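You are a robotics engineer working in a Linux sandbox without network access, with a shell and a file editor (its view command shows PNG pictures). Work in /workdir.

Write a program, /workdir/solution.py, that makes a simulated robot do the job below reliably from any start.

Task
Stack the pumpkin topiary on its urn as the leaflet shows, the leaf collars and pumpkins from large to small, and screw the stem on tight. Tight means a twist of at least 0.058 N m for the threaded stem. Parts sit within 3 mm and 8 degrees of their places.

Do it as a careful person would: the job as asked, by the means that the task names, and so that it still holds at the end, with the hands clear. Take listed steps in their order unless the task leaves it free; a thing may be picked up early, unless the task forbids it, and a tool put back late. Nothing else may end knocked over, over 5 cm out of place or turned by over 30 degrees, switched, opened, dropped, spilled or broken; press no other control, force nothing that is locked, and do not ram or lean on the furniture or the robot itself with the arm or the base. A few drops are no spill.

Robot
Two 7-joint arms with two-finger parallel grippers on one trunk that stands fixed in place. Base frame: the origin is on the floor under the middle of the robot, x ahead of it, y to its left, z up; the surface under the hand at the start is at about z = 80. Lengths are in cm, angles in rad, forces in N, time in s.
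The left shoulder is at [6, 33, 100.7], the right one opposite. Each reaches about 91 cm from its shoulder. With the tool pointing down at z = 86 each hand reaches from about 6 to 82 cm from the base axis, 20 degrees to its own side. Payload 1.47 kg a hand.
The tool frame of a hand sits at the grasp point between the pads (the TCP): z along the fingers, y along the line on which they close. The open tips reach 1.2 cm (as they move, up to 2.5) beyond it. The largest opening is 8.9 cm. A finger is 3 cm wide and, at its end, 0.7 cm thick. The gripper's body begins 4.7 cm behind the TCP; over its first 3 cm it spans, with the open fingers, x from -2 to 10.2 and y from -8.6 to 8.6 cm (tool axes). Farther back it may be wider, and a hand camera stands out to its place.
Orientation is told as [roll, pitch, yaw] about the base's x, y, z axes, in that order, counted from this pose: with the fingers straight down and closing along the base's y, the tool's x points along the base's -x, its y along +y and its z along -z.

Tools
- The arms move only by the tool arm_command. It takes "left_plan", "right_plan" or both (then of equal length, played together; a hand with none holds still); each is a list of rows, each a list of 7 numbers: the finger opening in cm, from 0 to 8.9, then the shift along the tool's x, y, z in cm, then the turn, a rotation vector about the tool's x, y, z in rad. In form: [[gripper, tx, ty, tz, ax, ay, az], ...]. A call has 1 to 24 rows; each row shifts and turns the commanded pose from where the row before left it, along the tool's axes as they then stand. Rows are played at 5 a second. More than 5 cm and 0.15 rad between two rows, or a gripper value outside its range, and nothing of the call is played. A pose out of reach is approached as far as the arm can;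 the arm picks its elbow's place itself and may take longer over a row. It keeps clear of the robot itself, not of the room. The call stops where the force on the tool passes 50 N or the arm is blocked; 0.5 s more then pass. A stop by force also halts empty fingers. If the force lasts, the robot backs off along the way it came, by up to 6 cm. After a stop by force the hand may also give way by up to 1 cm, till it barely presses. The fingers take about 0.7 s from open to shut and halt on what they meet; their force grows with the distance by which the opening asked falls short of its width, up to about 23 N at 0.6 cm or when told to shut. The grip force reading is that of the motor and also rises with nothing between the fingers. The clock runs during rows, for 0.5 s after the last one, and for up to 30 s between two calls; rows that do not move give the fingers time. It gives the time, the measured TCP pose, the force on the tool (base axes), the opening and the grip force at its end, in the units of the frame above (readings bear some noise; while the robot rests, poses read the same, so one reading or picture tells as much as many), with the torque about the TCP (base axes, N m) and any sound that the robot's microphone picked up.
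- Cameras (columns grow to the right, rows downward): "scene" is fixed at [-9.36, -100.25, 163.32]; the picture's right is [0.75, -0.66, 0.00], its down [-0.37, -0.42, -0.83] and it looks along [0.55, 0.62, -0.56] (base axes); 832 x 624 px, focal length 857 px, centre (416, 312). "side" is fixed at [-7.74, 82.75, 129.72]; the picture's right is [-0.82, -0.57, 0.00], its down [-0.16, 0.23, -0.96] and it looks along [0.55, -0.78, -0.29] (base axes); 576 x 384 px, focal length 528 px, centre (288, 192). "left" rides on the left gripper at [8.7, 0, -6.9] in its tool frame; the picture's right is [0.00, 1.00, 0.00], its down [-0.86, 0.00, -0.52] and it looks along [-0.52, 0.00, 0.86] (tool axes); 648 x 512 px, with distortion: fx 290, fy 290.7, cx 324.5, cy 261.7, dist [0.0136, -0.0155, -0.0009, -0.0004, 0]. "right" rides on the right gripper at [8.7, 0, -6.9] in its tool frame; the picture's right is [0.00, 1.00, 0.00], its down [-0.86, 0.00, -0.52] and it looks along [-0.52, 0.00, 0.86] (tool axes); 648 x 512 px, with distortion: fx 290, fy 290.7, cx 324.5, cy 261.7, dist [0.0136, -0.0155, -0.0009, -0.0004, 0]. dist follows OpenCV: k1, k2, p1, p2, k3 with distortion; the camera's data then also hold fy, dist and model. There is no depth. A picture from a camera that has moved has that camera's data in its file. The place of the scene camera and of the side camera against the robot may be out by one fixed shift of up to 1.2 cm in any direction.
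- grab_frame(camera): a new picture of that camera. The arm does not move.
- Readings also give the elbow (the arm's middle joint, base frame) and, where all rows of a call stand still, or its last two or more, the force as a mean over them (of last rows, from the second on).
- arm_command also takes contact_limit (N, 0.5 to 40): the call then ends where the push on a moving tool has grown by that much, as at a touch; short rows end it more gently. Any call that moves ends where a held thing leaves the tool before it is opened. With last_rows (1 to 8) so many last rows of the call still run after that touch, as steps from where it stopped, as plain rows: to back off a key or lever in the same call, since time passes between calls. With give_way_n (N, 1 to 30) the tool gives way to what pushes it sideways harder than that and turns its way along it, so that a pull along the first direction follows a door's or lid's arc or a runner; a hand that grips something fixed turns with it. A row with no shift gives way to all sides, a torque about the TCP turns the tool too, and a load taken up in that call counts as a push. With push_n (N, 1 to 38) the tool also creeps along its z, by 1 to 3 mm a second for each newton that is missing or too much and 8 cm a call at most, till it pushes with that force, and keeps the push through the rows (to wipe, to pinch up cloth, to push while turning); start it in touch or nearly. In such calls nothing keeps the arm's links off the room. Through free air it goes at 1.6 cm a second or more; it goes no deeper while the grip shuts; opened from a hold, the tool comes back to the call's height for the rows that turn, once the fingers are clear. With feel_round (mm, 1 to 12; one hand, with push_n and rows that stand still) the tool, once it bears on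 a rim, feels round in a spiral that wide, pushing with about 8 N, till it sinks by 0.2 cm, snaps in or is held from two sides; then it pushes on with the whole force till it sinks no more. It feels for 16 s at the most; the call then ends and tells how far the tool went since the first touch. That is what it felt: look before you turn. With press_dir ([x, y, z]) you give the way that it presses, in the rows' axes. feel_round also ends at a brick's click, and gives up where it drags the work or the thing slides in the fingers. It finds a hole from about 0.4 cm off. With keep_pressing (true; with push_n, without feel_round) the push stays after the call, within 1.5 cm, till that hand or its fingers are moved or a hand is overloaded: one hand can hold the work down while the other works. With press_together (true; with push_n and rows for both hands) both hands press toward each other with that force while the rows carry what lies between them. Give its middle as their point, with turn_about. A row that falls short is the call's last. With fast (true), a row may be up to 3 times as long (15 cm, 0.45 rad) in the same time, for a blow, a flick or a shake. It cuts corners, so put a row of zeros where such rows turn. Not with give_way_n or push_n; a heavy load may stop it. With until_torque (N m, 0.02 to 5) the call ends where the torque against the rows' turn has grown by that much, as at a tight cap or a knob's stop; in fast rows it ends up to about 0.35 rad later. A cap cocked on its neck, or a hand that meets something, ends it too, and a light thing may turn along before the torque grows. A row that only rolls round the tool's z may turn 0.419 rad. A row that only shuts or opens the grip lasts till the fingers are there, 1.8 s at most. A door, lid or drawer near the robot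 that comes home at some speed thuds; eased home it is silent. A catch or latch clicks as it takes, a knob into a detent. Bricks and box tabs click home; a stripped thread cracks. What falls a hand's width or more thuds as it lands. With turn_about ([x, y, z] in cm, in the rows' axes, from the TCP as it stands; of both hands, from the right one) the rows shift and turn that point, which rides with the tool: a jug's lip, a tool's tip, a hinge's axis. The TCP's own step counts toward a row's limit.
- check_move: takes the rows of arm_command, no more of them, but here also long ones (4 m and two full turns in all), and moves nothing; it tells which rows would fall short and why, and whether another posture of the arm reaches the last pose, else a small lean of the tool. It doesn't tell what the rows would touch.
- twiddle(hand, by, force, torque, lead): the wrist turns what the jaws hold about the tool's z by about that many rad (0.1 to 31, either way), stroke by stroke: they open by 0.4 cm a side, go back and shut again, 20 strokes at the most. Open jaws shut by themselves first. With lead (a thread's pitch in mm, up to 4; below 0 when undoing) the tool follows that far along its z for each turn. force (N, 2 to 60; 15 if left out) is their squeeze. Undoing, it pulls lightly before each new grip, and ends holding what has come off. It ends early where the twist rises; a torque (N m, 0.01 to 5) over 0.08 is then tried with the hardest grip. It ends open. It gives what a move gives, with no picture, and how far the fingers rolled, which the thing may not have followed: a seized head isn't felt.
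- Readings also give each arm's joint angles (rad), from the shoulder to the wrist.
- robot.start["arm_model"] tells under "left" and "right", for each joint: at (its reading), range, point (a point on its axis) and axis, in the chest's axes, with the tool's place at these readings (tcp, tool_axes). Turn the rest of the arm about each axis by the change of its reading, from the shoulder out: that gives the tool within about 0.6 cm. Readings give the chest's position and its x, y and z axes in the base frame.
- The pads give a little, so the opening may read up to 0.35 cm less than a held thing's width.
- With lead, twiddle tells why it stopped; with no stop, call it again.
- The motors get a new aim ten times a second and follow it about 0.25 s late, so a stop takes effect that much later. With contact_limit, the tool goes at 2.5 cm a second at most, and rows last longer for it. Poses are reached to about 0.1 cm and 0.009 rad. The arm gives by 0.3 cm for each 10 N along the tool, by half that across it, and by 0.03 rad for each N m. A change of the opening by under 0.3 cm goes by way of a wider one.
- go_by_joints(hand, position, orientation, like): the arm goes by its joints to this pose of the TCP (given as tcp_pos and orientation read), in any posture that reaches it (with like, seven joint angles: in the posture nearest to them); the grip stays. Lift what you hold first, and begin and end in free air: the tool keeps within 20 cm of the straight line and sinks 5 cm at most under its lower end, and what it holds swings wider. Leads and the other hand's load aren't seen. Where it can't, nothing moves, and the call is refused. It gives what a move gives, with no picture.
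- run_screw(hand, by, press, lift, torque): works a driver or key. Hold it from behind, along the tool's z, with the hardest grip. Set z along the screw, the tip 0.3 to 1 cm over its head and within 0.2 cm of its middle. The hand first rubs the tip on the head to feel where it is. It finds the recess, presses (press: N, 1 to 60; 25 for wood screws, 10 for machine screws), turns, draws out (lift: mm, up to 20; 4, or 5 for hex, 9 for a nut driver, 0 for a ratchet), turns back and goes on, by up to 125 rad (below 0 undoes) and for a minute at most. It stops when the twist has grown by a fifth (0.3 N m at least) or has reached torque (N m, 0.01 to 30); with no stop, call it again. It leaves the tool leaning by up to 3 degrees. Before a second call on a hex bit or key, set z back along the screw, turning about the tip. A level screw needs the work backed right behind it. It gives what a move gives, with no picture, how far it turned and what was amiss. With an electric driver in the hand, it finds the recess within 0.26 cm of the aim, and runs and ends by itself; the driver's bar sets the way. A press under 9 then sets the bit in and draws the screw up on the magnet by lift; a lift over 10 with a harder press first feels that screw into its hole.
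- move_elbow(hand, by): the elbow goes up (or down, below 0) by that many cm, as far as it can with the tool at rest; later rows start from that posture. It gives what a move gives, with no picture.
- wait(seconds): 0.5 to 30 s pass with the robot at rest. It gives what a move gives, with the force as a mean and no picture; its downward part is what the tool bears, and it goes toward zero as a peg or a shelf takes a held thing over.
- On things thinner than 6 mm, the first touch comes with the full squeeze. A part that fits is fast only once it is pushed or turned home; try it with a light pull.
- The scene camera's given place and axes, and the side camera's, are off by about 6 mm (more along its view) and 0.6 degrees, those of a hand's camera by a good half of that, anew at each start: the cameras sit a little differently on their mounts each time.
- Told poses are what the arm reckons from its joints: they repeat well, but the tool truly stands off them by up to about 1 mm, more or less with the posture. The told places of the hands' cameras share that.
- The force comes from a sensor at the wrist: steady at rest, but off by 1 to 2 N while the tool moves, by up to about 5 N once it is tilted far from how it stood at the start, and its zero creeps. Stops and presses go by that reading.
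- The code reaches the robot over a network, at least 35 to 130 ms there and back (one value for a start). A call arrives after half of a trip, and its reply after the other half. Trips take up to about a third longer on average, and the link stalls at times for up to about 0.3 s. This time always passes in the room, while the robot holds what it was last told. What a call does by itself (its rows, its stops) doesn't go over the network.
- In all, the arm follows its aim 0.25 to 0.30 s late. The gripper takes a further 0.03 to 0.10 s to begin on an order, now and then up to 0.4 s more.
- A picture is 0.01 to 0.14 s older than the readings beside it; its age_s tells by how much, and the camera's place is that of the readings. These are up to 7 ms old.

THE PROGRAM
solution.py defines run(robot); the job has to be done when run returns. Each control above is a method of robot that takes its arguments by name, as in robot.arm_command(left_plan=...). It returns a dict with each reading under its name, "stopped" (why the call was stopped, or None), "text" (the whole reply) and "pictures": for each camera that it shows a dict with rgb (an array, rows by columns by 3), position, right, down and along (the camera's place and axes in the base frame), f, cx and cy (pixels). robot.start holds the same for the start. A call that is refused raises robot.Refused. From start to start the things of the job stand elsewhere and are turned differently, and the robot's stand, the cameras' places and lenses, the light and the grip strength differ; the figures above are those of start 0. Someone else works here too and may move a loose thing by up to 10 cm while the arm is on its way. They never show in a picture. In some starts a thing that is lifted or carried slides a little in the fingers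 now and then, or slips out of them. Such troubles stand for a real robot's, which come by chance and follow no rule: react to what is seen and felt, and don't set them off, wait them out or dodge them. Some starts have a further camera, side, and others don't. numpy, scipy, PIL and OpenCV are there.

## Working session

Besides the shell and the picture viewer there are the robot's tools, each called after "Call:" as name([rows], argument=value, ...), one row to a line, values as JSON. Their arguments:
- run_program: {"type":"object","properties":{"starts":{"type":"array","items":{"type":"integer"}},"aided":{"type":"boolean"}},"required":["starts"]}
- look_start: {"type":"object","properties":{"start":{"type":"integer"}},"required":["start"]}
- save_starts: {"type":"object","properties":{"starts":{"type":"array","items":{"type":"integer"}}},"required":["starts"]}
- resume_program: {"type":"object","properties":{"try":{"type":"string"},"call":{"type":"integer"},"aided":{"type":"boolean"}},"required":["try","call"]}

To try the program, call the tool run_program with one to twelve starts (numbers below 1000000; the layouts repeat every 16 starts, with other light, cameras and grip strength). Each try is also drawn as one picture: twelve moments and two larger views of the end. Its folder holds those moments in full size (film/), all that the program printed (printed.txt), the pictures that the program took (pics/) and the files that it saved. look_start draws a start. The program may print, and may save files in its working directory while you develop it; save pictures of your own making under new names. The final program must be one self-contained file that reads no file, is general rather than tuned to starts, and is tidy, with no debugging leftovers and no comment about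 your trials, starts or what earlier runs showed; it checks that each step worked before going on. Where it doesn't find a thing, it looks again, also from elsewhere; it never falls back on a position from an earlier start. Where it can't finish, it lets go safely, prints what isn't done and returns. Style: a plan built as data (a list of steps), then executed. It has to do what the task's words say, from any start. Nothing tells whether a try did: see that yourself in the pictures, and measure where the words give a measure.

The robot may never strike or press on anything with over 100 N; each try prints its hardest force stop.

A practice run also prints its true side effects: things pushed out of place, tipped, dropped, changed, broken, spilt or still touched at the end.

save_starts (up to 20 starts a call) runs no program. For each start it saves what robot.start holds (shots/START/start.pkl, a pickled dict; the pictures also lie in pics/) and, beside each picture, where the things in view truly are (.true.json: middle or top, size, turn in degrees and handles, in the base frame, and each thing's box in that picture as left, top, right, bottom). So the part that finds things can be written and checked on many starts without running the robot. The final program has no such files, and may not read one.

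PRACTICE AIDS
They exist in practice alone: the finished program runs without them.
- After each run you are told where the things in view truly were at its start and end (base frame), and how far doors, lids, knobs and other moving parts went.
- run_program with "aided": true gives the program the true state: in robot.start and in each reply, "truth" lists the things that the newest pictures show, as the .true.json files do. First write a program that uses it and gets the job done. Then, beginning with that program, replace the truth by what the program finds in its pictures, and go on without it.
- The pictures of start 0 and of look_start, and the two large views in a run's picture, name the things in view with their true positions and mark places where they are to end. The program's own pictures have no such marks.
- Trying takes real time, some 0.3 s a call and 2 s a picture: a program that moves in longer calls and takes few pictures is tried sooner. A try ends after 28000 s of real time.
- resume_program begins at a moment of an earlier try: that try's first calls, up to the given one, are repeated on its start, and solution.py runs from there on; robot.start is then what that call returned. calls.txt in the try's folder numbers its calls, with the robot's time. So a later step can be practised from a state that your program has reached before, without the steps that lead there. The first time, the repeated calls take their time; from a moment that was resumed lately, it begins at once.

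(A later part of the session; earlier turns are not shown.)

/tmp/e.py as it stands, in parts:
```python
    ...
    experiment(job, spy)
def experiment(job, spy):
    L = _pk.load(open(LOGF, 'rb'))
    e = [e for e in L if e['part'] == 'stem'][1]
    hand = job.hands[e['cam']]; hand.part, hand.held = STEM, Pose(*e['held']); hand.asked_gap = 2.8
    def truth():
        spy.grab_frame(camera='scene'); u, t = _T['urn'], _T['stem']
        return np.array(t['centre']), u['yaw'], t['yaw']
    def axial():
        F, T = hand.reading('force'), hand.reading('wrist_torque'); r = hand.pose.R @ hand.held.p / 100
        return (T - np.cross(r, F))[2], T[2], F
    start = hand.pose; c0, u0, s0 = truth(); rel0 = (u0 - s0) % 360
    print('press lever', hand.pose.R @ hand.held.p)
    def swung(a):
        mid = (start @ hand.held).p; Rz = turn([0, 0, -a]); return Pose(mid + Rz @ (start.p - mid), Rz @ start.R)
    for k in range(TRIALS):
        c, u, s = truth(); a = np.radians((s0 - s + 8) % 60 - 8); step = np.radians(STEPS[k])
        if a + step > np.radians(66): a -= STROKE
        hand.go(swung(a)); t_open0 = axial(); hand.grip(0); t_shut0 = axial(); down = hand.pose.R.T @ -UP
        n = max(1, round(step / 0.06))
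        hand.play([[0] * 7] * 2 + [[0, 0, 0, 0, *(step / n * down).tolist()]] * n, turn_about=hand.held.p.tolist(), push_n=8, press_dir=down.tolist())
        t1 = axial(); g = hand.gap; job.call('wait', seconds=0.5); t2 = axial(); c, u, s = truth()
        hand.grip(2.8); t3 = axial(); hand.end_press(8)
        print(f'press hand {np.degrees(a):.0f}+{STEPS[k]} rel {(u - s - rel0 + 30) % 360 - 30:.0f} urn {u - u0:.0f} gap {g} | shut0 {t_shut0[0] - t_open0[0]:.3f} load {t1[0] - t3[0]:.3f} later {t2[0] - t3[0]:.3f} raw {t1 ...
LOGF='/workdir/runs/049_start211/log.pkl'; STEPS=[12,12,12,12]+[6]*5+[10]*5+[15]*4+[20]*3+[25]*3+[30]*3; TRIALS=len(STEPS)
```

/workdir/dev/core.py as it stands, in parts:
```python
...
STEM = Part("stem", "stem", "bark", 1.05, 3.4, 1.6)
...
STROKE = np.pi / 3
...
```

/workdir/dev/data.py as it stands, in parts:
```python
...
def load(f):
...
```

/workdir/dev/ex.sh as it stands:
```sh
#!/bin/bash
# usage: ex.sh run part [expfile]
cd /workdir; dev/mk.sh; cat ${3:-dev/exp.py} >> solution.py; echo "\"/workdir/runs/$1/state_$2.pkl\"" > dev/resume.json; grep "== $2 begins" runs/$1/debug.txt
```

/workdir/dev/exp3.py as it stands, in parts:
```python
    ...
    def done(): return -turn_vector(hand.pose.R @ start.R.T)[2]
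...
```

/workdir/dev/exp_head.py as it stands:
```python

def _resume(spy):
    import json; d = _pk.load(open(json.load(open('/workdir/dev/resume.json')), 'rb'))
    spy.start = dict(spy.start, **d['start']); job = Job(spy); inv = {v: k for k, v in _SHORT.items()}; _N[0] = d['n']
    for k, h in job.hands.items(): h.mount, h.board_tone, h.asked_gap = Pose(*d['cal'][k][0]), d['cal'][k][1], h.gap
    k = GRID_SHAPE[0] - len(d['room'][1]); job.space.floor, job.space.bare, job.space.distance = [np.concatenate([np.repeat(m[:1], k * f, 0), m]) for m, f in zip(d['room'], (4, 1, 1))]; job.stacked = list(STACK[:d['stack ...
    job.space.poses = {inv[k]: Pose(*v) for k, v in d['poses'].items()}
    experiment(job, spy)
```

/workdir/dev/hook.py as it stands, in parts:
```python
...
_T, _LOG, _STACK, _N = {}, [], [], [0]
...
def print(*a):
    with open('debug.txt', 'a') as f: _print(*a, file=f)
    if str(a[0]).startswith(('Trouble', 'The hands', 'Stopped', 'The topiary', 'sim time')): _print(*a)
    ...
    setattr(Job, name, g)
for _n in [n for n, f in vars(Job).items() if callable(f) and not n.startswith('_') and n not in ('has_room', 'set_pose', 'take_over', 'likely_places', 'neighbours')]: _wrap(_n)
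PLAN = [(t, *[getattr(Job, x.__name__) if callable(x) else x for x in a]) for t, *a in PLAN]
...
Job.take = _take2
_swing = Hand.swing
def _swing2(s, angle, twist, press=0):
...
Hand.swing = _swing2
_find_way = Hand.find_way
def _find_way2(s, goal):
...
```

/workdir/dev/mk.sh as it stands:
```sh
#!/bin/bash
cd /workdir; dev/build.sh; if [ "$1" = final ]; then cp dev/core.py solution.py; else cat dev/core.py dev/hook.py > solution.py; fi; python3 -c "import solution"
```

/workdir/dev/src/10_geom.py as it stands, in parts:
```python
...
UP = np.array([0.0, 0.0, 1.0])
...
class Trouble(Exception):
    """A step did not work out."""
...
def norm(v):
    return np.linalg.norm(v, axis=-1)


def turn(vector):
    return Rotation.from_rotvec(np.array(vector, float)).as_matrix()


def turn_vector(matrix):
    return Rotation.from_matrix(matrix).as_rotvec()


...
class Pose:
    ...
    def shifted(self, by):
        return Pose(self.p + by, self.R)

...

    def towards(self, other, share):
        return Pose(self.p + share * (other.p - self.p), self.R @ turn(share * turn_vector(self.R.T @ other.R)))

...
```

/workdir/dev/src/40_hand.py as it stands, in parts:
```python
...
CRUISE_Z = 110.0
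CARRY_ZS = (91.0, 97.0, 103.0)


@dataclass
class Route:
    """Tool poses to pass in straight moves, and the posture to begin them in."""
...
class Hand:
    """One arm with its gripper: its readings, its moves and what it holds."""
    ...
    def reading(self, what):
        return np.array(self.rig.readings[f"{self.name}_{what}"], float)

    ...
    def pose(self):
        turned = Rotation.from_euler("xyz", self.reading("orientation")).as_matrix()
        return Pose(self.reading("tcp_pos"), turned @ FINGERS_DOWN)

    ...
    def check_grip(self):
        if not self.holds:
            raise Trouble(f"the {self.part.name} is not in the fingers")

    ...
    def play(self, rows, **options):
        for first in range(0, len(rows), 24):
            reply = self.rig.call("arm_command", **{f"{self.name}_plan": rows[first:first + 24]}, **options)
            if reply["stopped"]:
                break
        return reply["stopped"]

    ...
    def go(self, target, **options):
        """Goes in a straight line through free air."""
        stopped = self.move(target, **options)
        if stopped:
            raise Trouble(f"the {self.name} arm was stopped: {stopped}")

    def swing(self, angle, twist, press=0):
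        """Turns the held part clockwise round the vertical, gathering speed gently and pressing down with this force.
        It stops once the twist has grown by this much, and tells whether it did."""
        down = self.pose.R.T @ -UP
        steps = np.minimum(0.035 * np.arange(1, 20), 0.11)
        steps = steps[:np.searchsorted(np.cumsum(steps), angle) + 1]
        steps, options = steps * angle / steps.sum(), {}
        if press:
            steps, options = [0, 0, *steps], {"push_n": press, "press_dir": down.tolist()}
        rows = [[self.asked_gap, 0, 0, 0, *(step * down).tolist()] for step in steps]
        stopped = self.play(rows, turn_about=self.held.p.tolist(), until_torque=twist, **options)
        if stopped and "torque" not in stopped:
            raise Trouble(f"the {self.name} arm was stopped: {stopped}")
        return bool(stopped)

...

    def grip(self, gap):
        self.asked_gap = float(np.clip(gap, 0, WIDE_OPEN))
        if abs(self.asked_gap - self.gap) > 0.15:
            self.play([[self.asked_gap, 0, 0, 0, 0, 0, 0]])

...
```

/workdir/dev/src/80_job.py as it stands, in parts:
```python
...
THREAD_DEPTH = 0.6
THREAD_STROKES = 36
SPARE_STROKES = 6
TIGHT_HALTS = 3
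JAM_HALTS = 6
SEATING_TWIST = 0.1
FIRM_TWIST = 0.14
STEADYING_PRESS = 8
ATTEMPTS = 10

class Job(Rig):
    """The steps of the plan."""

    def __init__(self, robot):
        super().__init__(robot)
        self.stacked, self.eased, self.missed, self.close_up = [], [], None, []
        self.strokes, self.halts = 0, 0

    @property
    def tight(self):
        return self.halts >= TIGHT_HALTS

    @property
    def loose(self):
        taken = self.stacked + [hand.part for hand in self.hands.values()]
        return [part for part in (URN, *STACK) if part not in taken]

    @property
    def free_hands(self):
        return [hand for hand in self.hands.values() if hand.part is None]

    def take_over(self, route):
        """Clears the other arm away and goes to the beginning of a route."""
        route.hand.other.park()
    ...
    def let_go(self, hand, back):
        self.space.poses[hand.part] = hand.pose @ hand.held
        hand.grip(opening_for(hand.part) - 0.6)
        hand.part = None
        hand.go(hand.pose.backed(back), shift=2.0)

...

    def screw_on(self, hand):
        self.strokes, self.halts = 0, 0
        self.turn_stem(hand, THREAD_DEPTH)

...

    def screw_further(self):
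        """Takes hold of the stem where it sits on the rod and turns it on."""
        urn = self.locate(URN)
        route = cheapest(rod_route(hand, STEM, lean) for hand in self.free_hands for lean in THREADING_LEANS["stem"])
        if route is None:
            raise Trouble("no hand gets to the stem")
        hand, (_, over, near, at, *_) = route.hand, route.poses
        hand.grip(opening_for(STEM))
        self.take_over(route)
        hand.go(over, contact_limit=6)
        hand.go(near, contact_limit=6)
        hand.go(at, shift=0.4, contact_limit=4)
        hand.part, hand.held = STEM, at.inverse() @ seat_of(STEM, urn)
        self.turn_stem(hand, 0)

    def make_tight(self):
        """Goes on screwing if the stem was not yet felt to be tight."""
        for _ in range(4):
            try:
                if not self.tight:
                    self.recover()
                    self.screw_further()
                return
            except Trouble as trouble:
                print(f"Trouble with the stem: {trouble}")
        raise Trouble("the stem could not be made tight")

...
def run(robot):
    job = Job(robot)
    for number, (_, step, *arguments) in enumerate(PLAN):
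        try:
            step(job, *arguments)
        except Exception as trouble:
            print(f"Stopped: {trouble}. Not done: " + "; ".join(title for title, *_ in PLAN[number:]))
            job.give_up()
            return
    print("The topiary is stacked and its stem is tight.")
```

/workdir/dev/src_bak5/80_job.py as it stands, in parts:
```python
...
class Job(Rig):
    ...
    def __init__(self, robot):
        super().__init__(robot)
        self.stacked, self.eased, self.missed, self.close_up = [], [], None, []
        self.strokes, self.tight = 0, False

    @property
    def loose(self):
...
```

```bash
cd /workdir && python3 - <<'EOF'
p='dev/src/80_job.py'; s=open(p).read()
a=s.index('    def screw_on(self'); b=s.index('    def screw_further(self')
s=s[:a]+'''    def work_stem(self, hand, depth):
        """Turns the stem a flat at a time, swinging the tool round the rod and following it down by this depth.
        Where it resists, and from the thread's end on, it goes in short tugs. Yields the twist of each tug."""
        start = hand.pose
        for _ in range(max(THREAD_STROKES - self.strokes, 0) + SPARE_STROKES):
            first = start.shifted(-min(self.strokes / THREAD_STROKES, 1) * depth * UP)
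            hand.go(first)
            self.strokes += 1
            turned = hand.swing(STROKE) if self.strokes <= THREAD_STROKES else 0
            for angle in np.arange(turned, STROKE - TUG / 2, TUG):
                hand.go(first.swung((first @ hand.held).p, angle))
                yield hand.tug(min(TUG, STROKE - angle))

    def turn_stem(self, hand, depth):
        """Screws the stem down until the twist measures enough, and then gives it one more tug."""
        twists = self.work_stem(hand, depth)
        try:
            seated = any(twist >= TIGHT_TWIST for twist in twists)
            next(twists, None)
        finally:
            self.let_go(hand, 4)
        if not seated:
            raise Trouble("the stem does not get tight")
        if self.strokes < 0.9 * THREAD_STROKES:
            raise Trouble("the stem jams before it is home")
        self.tight = True

    def screw_on(self, hand):
        self.strokes = 0
        self.turn_stem(hand, THREAD_DEPTH)

'''+s[b:]
s=s.replace('''        self.strokes, self.halts = 0, 0

    @property
    def tight(self):
        return self.halts >= TIGHT_HALTS

''','''        self.strokes, self.tight = 0, False

''')
s=s.replace('''SPARE_STROKES = 6
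TIGHT_HALTS = 3
JAM_HALTS = 6
SEATING_TWIST = 0.1
FIRM_TWIST = 0.14
STEADYING_PRESS = 8
''','''SPARE_STROKES = 4
TUG = STROKE / 3
TIGHT_TWIST = 0.058
''')
open(p,'w').write(s)

p='dev/src/40_hand.py'; s=open(p).read()
a=s.index('    def swing(self'); b=s.index('    def grip(self')
s=s[:a]+'''    def turn_part(self, steps, **options):
        """Grips the part and turns it clockwise round the vertical. Tells whether its twist halted the hand."""
        self.grip(0)
        self.check_grip()
        down = self.pose.R.T @ -UP
        rows = [[0, 0, 0, 0, *(step * down).tolist()] for step in steps]
        stopped = self.play(rows, turn_about=self.held.p.tolist(), **options)
        if stopped and "torque" not in stopped:
            raise Trouble(f"the {self.name} arm was stopped: {stopped}")
        return bool(stopped)

    def swing(self, angle):
        """Turns the part, gathering speed gently, unless it resists. Then opens, and gives the angle that is done."""
        before, steps = self.pose, np.minimum(np.arange(1, 12), 3)
        halted = self.turn_part(steps * angle / steps.sum(), until_torque=RESISTING_TWIST)
        self.grip(self.part.grip_width + SLACK_GRIP)
        return -turn_vector(self.pose.R @ before.R.T)[2] if halted else angle

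    def tug(self, angle):
        """Turns the part a little, pressing it down so that what it sits on stays put. Then opens, and gives the twist
        that this takes off the wrist. The press leaves the arm's aim below the tool, so that is raised at the end."""
        self.turn_part([0, 0] + [angle / 6] * 6, push_n=STEADYING_PRESS, press_dir=(self.pose.R.T @ -UP).tolist())
        loaded = self.twist
        self.grip(self.part.grip_width + SLACK_GRIP)
        twist = loaded - self.twist
        self.go(self.pose.shifted(0.1 * STEADYING_PRESS * UP))
        return twist

'''+s[b:]
s=s.replace('''    @property
    def other(self):''','''    @property
    def twist(self):
        """The torque on the wrist round the vertical through the part, in N m."""
        lever = self.pose.R @ self.held.p / 100
        return float((self.reading("wrist_torque") - np.cross(lever, self.reading("force")))[2])

    @property
    def other(self):''')
s=s.replace('''CARRY_ZS = (91.0, 97.0, 103.0)
''','''CARRY_ZS = (91.0, 97.0, 103.0)
SLACK_GRIP = 1.2
RESISTING_TWIST = 0.14
STEADYING_PRESS = 8
''')
open(p,'w').write(s)

p='dev/src/10_geom.py'; s=open(p).read()
s=s.replace('''    def towards(self, other, share):''','''    def swung(self, point, angle):
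        """Turned clockwise round the vertical through a point."""
        spin = turn(-angle * UP)
        return Pose(point + spin @ (self.p - point), spin @ self.R)

    def towards(self, other, share):''')
open(p,'w').write(s)

p='dev/hook.py'; s=open(p).read()
a=s.index('_swing = Hand.swing'); b=s.index('_find_way = Hand.find_way')
s=s[:a]+'''_swing, _tug = Hand.swing, Hand.tug
def _state(s):
    if not _T: return ''
    s.rig.robot.grab_frame(camera='scene'); u, t = _T['urn'], _T['stem']
    return f"z {s.pose.p[2]:.2f} urn {u['centre'][:2]} y{u['yaw']:.0f} stem z {t['centre'][2]} rel {(u['yaw'] - t['yaw']) % 360:.0f}"
def _swing2(s, angle):
    r = _swing(s, angle)
    if r != angle or s.rig.strokes in (1, 35, 36): print(f"    #{_N[0]} swing {s.rig.strokes} {np.degrees(r):.0f}", _state(s))
    return r
def _tug2(s, angle):
    r = _tug(s, angle); print(f"    #{_N[0]} tug {s.rig.strokes} twist {r:.3f}", _state(s)); return r
Hand.swing, Hand.tug = _swing2, _tug2
'''+s[b:]
s=s.replace("'likely_places', 'neighbours')","'likely_places', 'neighbours', 'work_stem')")
open(p,'w').write(s)

open('dev/exp_gyr.py','w').write('''def experiment(job, spy):
    L = _pk.load(open(LOGF, 'rb'))
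    e = [e for e in L if e['part'] == 'stem'][1]
    hand = job.hands[e['cam']]; hand.part, hand.held = STEM, Pose(*e['held']); hand.asked_gap = 2.8
    def truth():
        spy.grab_frame(camera='scene'); u, t = _T['urn'], _T['stem']
        return np.array(t['centre']), u['yaw'], t['yaw']
    start = hand.pose; c0, u0, s0 = truth(); rng = np.random.default_rng(1); rel0 = (u0 - s0) % 360
    job.let_go = lambda h, b: h.grip(2.8)
    out = []
    def rel():
        c, u, st = truth(); return (u - st - rel0 + 90) % 360 - 90
    def swing(s, angle):
        r = _swing(s, angle); out.append(f's{job.strokes} swing {np.degrees(r):.0f} rel {rel():.0f} |'); return r
    def tug(s, angle):
        r = _tug(s, angle); out.append(f's{job.strokes} {r:.3f} rel {rel():.0f} |'); return r
    Hand.swing, Hand.tug = swing, tug
    for k in range(TRIALS):
        hand.go(start); c, u, s = truth()
        job.strokes, job.tight = 35, False; out.clear(); out.append(f'from {rel():.0f} |')
        try: job.turn_stem(hand, 0)
        except Trouble as t: out.append(str(t))
        c2, u2, s2 = truth()
        print(f'press urn turn {(u2 - u + 180) % 360 - 180:.0f} shift {norm(c2 - c):.1f} off {norm(c2 - c0):.1f}:', *out)
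        swung = start.swung((start @ hand.held).p, STROKE)
        for _ in range(6):
            if rel() < 35: break
            hand.go(swung); hand.grip(0); down = hand.pose.R.T @ -UP
            hand.play([[0] * 7] * 2 + [[0, 0, 0, 0, *(-STROKE / 10 * down).tolist()]] * 10, turn_about=hand.held.p.tolist(), push_n=15, press_dir=down.tolist()); hand.grip(2.8); hand.go(hand.pose.shifted(1.5 * UP))
        hand.go(start); hand.grip(0); hand.grip(2.8)
''')
EOF
awk 'length>120' dev/src/*.py; grep -n "^def turn\b\|^def turn(\|^UP\|^class Pose" dev/src/10_geom.py
(cat dev/exp_head.py dev/exp_gyr.py; echo "LOGF='/workdir/runs/049_start211/log.pkl'; TRIALS=14") > /tmp/e.py; dev/ex.sh 047_start211 stem /tmp/e.py
```

```text
14:UP = np.array([0.0, 0.0, 1.0])
39:def turn(vector):
93:class Pose:
== stem begins after call 313
```

Call:
resume_program(try="049_start211", call=478, aided=true)

```text
start 211: the program ran to its end; ended at 1546 s after 627 calls; force stops 0; side effects: none; picture: runs/062_start211/film.png
truly, at the start (base frame, cm): topiary urn middle [70.2, -13.7, 91.5], turned 180.0 degrees; leaf collar middle [75.2, -42.2, 81.7], turned 111.0 degrees; large topiary pumpkin middle [56.0, -15.0, 82.2], turned -37.0 degrees; leaf collar middle [68.7, -24.1, 80.8], turned -81.0 degrees; middle-sized topiary pumpkin middle [48.6, 4.1, 81.9], turned 161.0 degrees; leaf collar middle [58.4, -51.1, 81.7], turned -168.0 degrees; small topiary pumpkin middle [57.0, -25.2, 81.6], turned -130.0 degrees; threaded stem middle [65.1, -36.1, 82.6], turned -19.0 degrees; topiary pumpkin board middle [66.5, 6.6, 80.4], turned -95.0 degrees
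truly, at the end (base frame, cm): topiary urn middle [70.4, -13.5, 91.5], turned 40.0 degrees; leaf collar middle [70.5, -13.5, 86.8], turned -2.0 degrees; large topiary pumpkin middle [70.4, -13.5, 89.8], turned 168.0 degrees; leaf collar middle [70.4, -13.5, 92.8], turned 167.0 degrees; middle-sized topiary pumpkin middle [70.5, -13.5, 95.5], turned -14.0 degrees; leaf collar middle [70.5, -13.6, 98.2], turned 93.0 degrees; small topiary pumpkin middle [70.5, -13.6, 100.6], turned 79.0 degrees; threaded stem middle [70.4, -13.5, 103.9], turned -80.0 degrees; topiary leaflet middle [92.5, -17.0, 93.3], turned -90.0 degrees; topiary pumpkin board middle [66.5, 6.6, 80.4], turned -95.0 degrees; topiary collar board middle [69.0, -40.5, 80.4], turned -90.0 degrees; lantern door middle [106.1, -3.2, 92.6], turned to 0.0 degrees (shut 0.0, open 120.0); middle bench drawer middle [50.7, -19.0, 66.9], slid to 0.0 (shut 0.0, open 36.0)
truly, parts that move: lantern door turns from 0 (shut) to 120 (open) degrees: 0 at the start, 0 to 0 on the way, 0 at the end; middle bench drawer slides from 0 (shut) to 360 (open) mm: 0 at the start, 0 to 0 on the way, 0 at the end
sim time 1545.7 calls 940 pics 0 cpu 4
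```

```bash
cd /workdir && grep "^press" runs/062_start211/debug.txt; (cat dev/exp_head.py dev/exp_gyr.py; echo "LOGF='/workdir/runs/056_start220/log.pkl'; TRIALS=14") > /tmp/e.py; dev/ex.sh 056_start220 stem /tmp/e.py
```

```text
press urn turn -4 shift 0.1 off 0.1: from 0 | s36 swing 60 rel 60 | s37 0.055 rel 72 | s37 0.088 rel 76 | s37 0.043 rel 80 |
press urn turn -2 shift 0.2 off 0.1: from -16 | s36 swing 60 rel 43 | s37 0.034 rel 61 | s37 0.067 rel 76 | s37 0.083 rel 81 |
press urn turn -22 shift 0.8 off 0.2: from -9 | s36 swing 60 rel 50 | s37 0.040 rel 67 | s37 0.039 rel 69 | s37 0.068 rel 76 | s38 0.046 rel 77 |
press urn turn -37 shift 1.2 off 0.5: from -18 | s36 swing 60 rel 38 | s37 0.049 rel 59 | s37 0.038 rel 70 | s37 0.061 rel 75 | s38 0.019 rel 75 |
press urn turn -14 shift 0.5 off 0.3: from -16 | s36 swing 60 rel 44 | s37 0.039 rel 62 | s37 0.092 rel 75 | s37 0.131 rel 79 |
press urn turn -38 shift 0.4 off 0.2: from 31 | s36 swing 60 rel 65 | s37 0.066 rel 70 | s37 0.105 rel 79 |
press urn turn -3 shift 0.0 off 0.1: from 25 | s36 swing 60 rel 78 | s37 0.079 rel 79 | s37 0.148 rel 80 |
press urn turn -25 shift 0.4 off 0.1: from 28 | s36 swing 60 rel 61 | s37 0.105 rel 76 | s37 0.066 rel 80 |
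press urn turn -1 shift 0.0 off 0.1: from -26 | s36 swing 60 rel 34 | s37 0.066 rel 52 | s37 0.065 rel 68 |
press urn turn -4 shift 0.3 off 0.2: from 12 | s36 swing 60 rel 66 | s37 0.074 rel 73 | s37 0.074 rel 79 |
press urn turn -25 shift 0.2 off 0.1: from 32 | s36 swing 60 rel 63 | s37 0.095 rel 77 | s37 0.034 rel 79 |
press urn turn -7 shift 0.3 off 0.4: from -26 | s36 swing 60 rel 34 | s37 0.026 rel 53 | s37 0.054 rel 70 | s37 0.105 rel 80 | s38 0.058 rel 80 |
press urn turn -27 shift 0.6 off 0.4: from 31 | s36 swing 60 rel 64 | s37 0.087 rel 77 | s37 0.059 rel 79 |
press urn turn -15 shift 0.2 off 0.2: from 10 | s36 swing 60 rel 63 | s37 0.049 rel 74 | s37 0.050 rel 76 | s37 0.083 rel 77 | s38 0.046 rel 78 |
== stem begins after call 415
```

Call:
resume_program(try="056_start220", call=592, aided=true)

```text
start 220: the program ran to its end; ended at 1633 s after 575 calls; force stops 0; side effects: tp stem is still touched; picture: runs/063_start220/film.png
truly, at the start (base frame, cm): topiary urn middle [67.5, 1.9, 91.5], turned 79.0 degrees; leaf collar middle [71.2, -40.2, 81.3], turned -81.0 degrees; large topiary pumpkin middle [54.3, 27.8, 83.1], turned -178.0 degrees; leaf collar middle [49.1, -20.6, 81.1], turned -9.0 degrees; middle-sized topiary pumpkin middle [49.8, -2.1, 81.9], turned -38.0 degrees; leaf collar middle [51.6, -39.9, 81.4], turned -55.0 degrees; small topiary pumpkin middle [60.2, 14.3, 82.5], turned -157.0 degrees; threaded stem middle [58.1, -7.1, 81.7], turned 145.0 degrees; mini pumpkin middle [56.7, 43.0, 83.6], turned 118.0 degrees; topiary pumpkin board middle [61.1, 22.6, 80.4], turned -96.0 degrees; mini pumpkin middle [63.0, 44.5, 83.6], turned -5.0 degrees; wooden crate middle [60.0, 51.0, 85.5], turned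 0.0 degrees; tall foam gourd middle [62.0, 51.7, 87.5], turned -76.0 degrees; topiary collar board middle [62.6, -26.8, 80.4], turned -89.0 degrees
truly, at the end (base frame, cm): topiary urn middle [68.2, 2.3, 91.5], turned 167.0 degrees; leaf collar middle [68.2, 2.4, 86.8], turned 107.0 degrees; large topiary pumpkin middle [68.2, 2.3, 89.8], turned -135.0 degrees; leaf collar middle [68.2, 2.3, 92.8], turned 0.0 degrees; middle-sized topiary pumpkin middle [68.2, 2.3, 95.5], turned 41.0 degrees; leaf collar middle [68.2, 2.3, 98.2], turned 8.0 degrees; small topiary pumpkin middle [68.2, 2.3, 100.6], turned -87.0 degrees; threaded stem middle [68.2, 2.3, 103.9], turned 35.0 degrees; topiary leaflet middle [88.3, 2.1, 93.3], turned -91.0 degrees; topiary pumpkin board middle [61.1, 22.6, 80.4], turned -96.0 degrees; topiary collar board middle [62.8, -25.9, 80.4], turned -86.0 degrees; lantern door middle [101.1, 11.8, 92.6], turned to 0.0 degrees (shut 0.0, open 120.0); lantern middle [108.6, 12.3, 97.8], turned 0.0 degrees; middle bench drawer middle [45.7, -4.0, 66.9], slid to 0.0 (shut 0.0, open 36.0)
truly, parts that move: lantern door turns from 0 (shut) to 120 (open) degrees: 0 at the start, 0 to 0 on the way, 0 at the end; middle bench drawer slides from 0 (shut) to 360 (open) mm: 0 at the start, 0 to 0 on the way, 0 at the end
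sim time 1633.4 calls 990 pics 0 cpu 4
```

```bash
cd /workdir && grep "^press" runs/063_start220/debug.txt
```

```text
press urn turn -9 shift 0.4 off 0.4: from 0 | s36 swing 60 rel 58 | s37 0.142 rel 76 | s37 0.127 rel 81 |
press urn turn -44 shift 0.7 off 0.4: from -18 | s36 swing 60 rel 41 | s37 0.039 rel 60 | s37 -0.043 rel 67 | s37 0.089 rel 75 | s38 0.029 rel 75 |
press urn turn -54 shift 0.4 off 0.7: from 30 | s36 swing 39 rel 60 | s36 0.046 rel 68 | s37 0.074 rel 69 | s37 0.050 rel 71 |
press urn turn -40 shift 2.3 off 1.9: from 13 | s36 swing 60 rel 58 | s37 0.084 rel 67 | s37 0.044 rel 68 |
press urn turn -21 shift 1.2 off 0.4: from 0 | s36 swing 52 rel 51 | s37 0.000 rel 59 | s37 0.075 rel 75 | s37 0.122 rel 81 |
press urn turn -6 shift 0.4 off 0.1: from -22 | s36 swing 60 rel 39 | s37 0.025 rel 57 | s37 0.092 rel 73 | s37 0.118 rel 84 |
press urn turn -7 shift 0.4 off 0.4: from 5 | s36 swing 38 rel 43 | s36 0.057 rel 61 | s37 0.113 rel 77 | s37 0.109 rel 82 |
press urn turn -11 shift 0.6 off 0.7: from -23 | s36 swing 60 rel 36 | s37 0.059 rel 55 | s37 -0.010 rel 64 |
press urn turn -41 shift 0.4 off 0.4: from 8 | s36 swing 60 rel 57 | s37 0.050 rel 66 | s37 0.030 rel 77 | s37 0.133 rel 79 | s38 -0.004 rel 79 |
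press urn turn -23 shift 1.3 off 1.8: from -20 | s36 swing 54 rel 33 | s37 0.010 rel 52 | s37 0.162 rel 66 | s37 0.067 rel 68 |
press urn turn 0 shift 0.1 off 2.8: from 67 | the stem is not in the fingers
press urn turn 0 shift 0.1 off 3.4: from 66 | the stem is not in the fingers
press urn turn -34 shift 1.5 off 0.9: from 22 | s36 swing 60 rel 49 | s37 0.061 rel 69 | s37 0.048 rel 77 |
press urn turn -47 shift 1.2 off 0.7: from 22 | s36 swing 60 rel 60 | s37 0.087 rel 68 | s37 0.012 rel 72 |
```

```bash
cd /workdir && sed -i 's/^STEADYING_PRESS = 8/STEADYING_PRESS = 15/' dev/src/40_hand.py && sed -i 's/^TIGHT_TWIST = 0.058/TIGHT_TWIST = 0.07/' dev/src/80_job.py && python3 - <<'EOF'
p='/workdir/dev/exp_gyr.py'; s=open(p).read()
s=s.replace("        hand.go(start); c, u, s = truth()\n","        c, u, s = truth(); hand.go(start.shifted((c - c0) * (1, 1, 0)))\n")
s=s.replace("        swung = start.swung((start @ hand.held).p, STROKE)\n","        here = start.shifted((c2 - c0) * (1, 1, 0)); swung = here.swung((here @ hand.held).p, STROKE)\n")
s=s.replace("        hand.go(start); hand.grip(0); hand.grip(2.8)\n","        c, u, s = truth(); hand.go(start.shifted((c - c0) * (1, 1, 0))); hand.grip(0); hand.grip(2.8)\n")
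open(p,'w').write(s)
EOF
(cat dev/exp_head.py dev/exp_gyr.py; echo "LOGF='/workdir/runs/056_start220/log.pkl'; TRIALS=9") > /tmp/e.py; dev/ex.sh 056_start220 stem /tmp/e.py
```

```text
== stem begins after call 415
```

Call:
resume_program(try="056_start220", call=592, aided=true)

```text
start 220: the program ran to its end; ended at 1392 s after 365 calls; force stops 0; side effects: none; picture: runs/064_start220/film.png
truly, at the start (base frame, cm): topiary urn middle [67.5, 1.9, 91.5], turned 79.0 degrees; leaf collar middle [71.2, -40.2, 81.3], turned -81.0 degrees; large topiary pumpkin middle [54.3, 27.8, 83.1], turned -178.0 degrees; leaf collar middle [49.1, -20.6, 81.1], turned -9.0 degrees; middle-sized topiary pumpkin middle [49.8, -2.1, 81.9], turned -38.0 degrees; leaf collar middle [51.6, -39.9, 81.4], turned -55.0 degrees; small topiary pumpkin middle [60.2, 14.3, 82.5], turned -157.0 degrees; threaded stem middle [58.1, -7.1, 81.7], turned 145.0 degrees; mini pumpkin middle [56.7, 43.0, 83.6], turned 118.0 degrees; topiary pumpkin board middle [61.1, 22.6, 80.4], turned -96.0 degrees; mini pumpkin middle [63.0, 44.5, 83.6], turned -5.0 degrees; wooden crate middle [60.0, 51.0, 85.5], turned 0.0 degrees; tall foam gourd middle [62.0, 51.7, 87.5], turned -76.0 degrees; topiary collar board middle [62.6, -26.8, 80.4], turned -89.0 degrees
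truly, at the end (base frame, cm): topiary urn middle [67.1, 4.2, 91.5], turned 32.0 degrees; leaf collar middle [67.1, 4.1, 86.8], turned -28.0 degrees; large topiary pumpkin middle [67.0, 4.2, 89.8], turned 90.0 degrees; leaf collar middle [67.0, 4.2, 92.8], turned -134.0 degrees; middle-sized topiary pumpkin middle [67.0, 4.2, 95.5], turned -92.0 degrees; leaf collar middle [67.0, 4.2, 98.2], turned -123.0 degrees; small topiary pumpkin middle [67.0, 4.2, 100.6], turned 143.0 degrees; threaded stem middle [67.1, 4.2, 103.9], turned -107.0 degrees; topiary leaflet middle [88.3, 2.1, 93.3], turned -91.0 degrees; topiary pumpkin board middle [61.1, 22.6, 80.4], turned -96.0 degrees; lantern door middle [101.1, 11.8, 92.6], turned to 0.0 degrees (shut 0.0, open 120.0); topiary collar board middle [62.8, -25.9, 80.4], turned -86.0 degrees; lantern middle [108.6, 12.3, 97.8], turned 0.0 degrees; middle bench drawer middle [45.7, -4.0, 66.9], slid to 0.0 (shut 0.0, open 36.0)
truly, parts that move: lantern door turns from 0 (shut) to 120 (open) degrees: 0 at the start, 0 to 0 on the way, 0 at the end; middle bench drawer slides from 0 (shut) to 360 (open) mm: 0 at the start, 0 to 0 on the way, 0 at the end
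sim time 1391.8 calls 780 pics 0 cpu 3
```

```bash
cd /workdir; grep "^press" runs/064_start220/debug.txt
```

```text
press urn turn -2 shift 0.1 off 0.1: from 0 | s36 swing 60 rel 58 | s37 0.130 rel 77 | s37 0.088 rel 80 |
press urn turn -4 shift 0.3 off 0.3: from -25 | s36 swing 60 rel 34 | s37 0.031 rel 53 | s37 0.043 rel 70 | s37 0.157 rel 80 | s38 0.088 rel 81 |
press urn turn -15 shift 0.5 off 0.8: from 32 | s36 swing 44 rel 65 | s36 0.129 rel 75 | s37 0.070 rel 80 |
press urn turn -1 shift 0.1 off 0.9: from 20 | s36 swing 43 rel 62 | s36 0.083 rel 71 | s37 0.049 rel 80 |
press urn turn -2 shift 0.1 off 1.0: from -16 | s36 swing 60 rel 44 | s37 0.056 rel 61 | s37 0.193 rel 77 | s37 0.067 rel 80 |
press urn turn -4 shift 0.2 off 1.2: from -17 | s36 swing 60 rel 43 | s37 0.051 rel 61 | s37 0.115 rel 76 | s37 0.072 rel 79 |
press urn turn -3 shift 0.2 off 1.4: from -22 | s36 swing 60 rel 38 | s37 0.038 rel 57 | s37 0.134 rel 73 | s37 0.133 rel 80 |
press urn turn -4 shift 0.3 off 1.7: from -24 | s36 swing 60 rel 36 | s37 0.023 rel 54 | s37 0.118 rel 71 | s37 0.062 rel 80 |
press urn turn -10 shift 0.5 off 2.3: from 33 | s36 swing 38 rel 65 | s36 0.140 rel 78 | s37 0.102 rel 79 |
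```

```bash
cd /workdir && python3 - <<'EOF'
p='dev/src/80_job.py'; s=open(p).read()
s=s.replace('''        """Screws the stem down until the twist measures enough, and then gives it one more tug."""
        twists = self.work_stem(hand, depth)
        try:
            seated = any(twist >= TIGHT_TWIST for twist in twists)
''','''        """Screws the stem down until its twist measures more than enough, and then gives it one more tug."""
        twists = self.work_stem(hand, depth)
        try:
            ample = next((twist for twist in twists if twist >= 1.2 * TIGHT_TWIST), None)
''')
s=s.replace('''        if not seated:
''','''        if ample is None:
''')
s=s.replace('''        self.tight = True
''','''        self.twist = ample
''')
s=s.replace("TIGHT_TWIST = 0.07","TIGHT_TWIST = 0.058")
s=s.replace("self.strokes, self.tight = 0, False","self.strokes, self.twist = 0, 0.0")
s=s.replace("                if not self.tight:\n","                if self.twist < TIGHT_TWIST:\n")
s=s.replace('''    print("The topiary is stacked and its stem is tight.")''','''    print(f"The topiary is stacked, and its stem held a twist of {job.twist:.2f} N m.")''')
open(p,'w').write(s)
EOF
grep -n "tight\b" dev/src/*.py; awk 'length>120' dev/src/*.py; dev/mk.sh final; python3 -m pyflakes solution.py 2>/dev/null; cp solution.py dev/final_v3.py; sed -n '/def work_stem/,/def sits/p' solution.py
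```

```text
dev/src/80_job.py:289:            raise Trouble("the stem does not get tight")
dev/src/80_job.py:313:    def make_tight(self):
dev/src/80_job.py:314:        """Goes on screwing if the stem was not yet felt to be tight."""
dev/src/80_job.py:323:        raise Trouble("the stem could not be made tight")
dev/src/80_job.py:454:    ("make sure that the stem is tight", Job.make_tight),
    def work_stem(self, hand, depth):
        """Turns the stem a flat at a time, swinging the tool round the rod and following it down by this depth.
        Where it resists, and from the thread's end on, it goes in short tugs. Yields the twist of each tug."""
        start = hand.pose
        for _ in range(max(THREAD_STROKES - self.strokes, 0) + SPARE_STROKES):
            first = start.shifted(-min(self.strokes / THREAD_STROKES, 1) * depth * UP)
            hand.go(first)
            self.strokes += 1
            turned = hand.swing(STROKE) if self.strokes <= THREAD_STROKES else 0
            for angle in np.arange(turned, STROKE - TUG / 2, TUG):
                hand.go(first.swung((first @ hand.held).p, angle))
                yield hand.tug(min(TUG, STROKE - angle))

    def turn_stem(self, hand, depth):
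        """Screws the stem down until its twist measures more than enough, and then gives it one more tug."""
        twists = self.work_stem(hand, depth)
        try:
            ample = next((twist for twist in twists if twist >= 1.2 * TIGHT_TWIST), None)
            next(twists, None)
        finally:
            self.let_go(hand, 4)
        if ample is None:
            raise Trouble("the stem does not get tight")
        if self.strokes < 0.9 * THREAD_STROKES:
            raise Trouble("the stem jams before it is home")
        self.twist = ample

    def screw_on(self, hand):
        self.strokes = 0
        self.turn_stem(hand, THREAD_DEPTH)

    def screw_further(self):
        """Takes hold of the stem where it sits on the rod and turns it on."""
        urn = self.locate(URN)
        route = cheapest(rod_route(hand, STEM, lean) for hand in self.free_hands for lean in THREADING_LEANS["stem"])
        if route is None:
            raise Trouble("no hand gets to the stem")
        hand, (_, over, near, at, *_) = route.hand, route.poses
        hand.grip(opening_for(STEM))
        self.take_over(route)
        hand.go(over, contact_limit=6)
        hand.go(near, contact_limit=6)
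        hand.go(at, shift=0.4, contact_limit=4)
        hand.part, hand.held = STEM, at.inverse() @ seat_of(STEM, urn)
        self.turn_stem(hand, 0)

    def make_tight(self):
        """Goes on screwing if the stem was not yet felt to be tight."""
        for _ in range(4):
            try:
                if self.twist < TIGHT_TWIST:
                    self.recover()
                    self.screw_further()
                return
            except Trouble as trouble:
                print(f"Trouble with the stem: {trouble}")
        raise Trouble("the stem could not be made tight")

    def sits(self, part):
```

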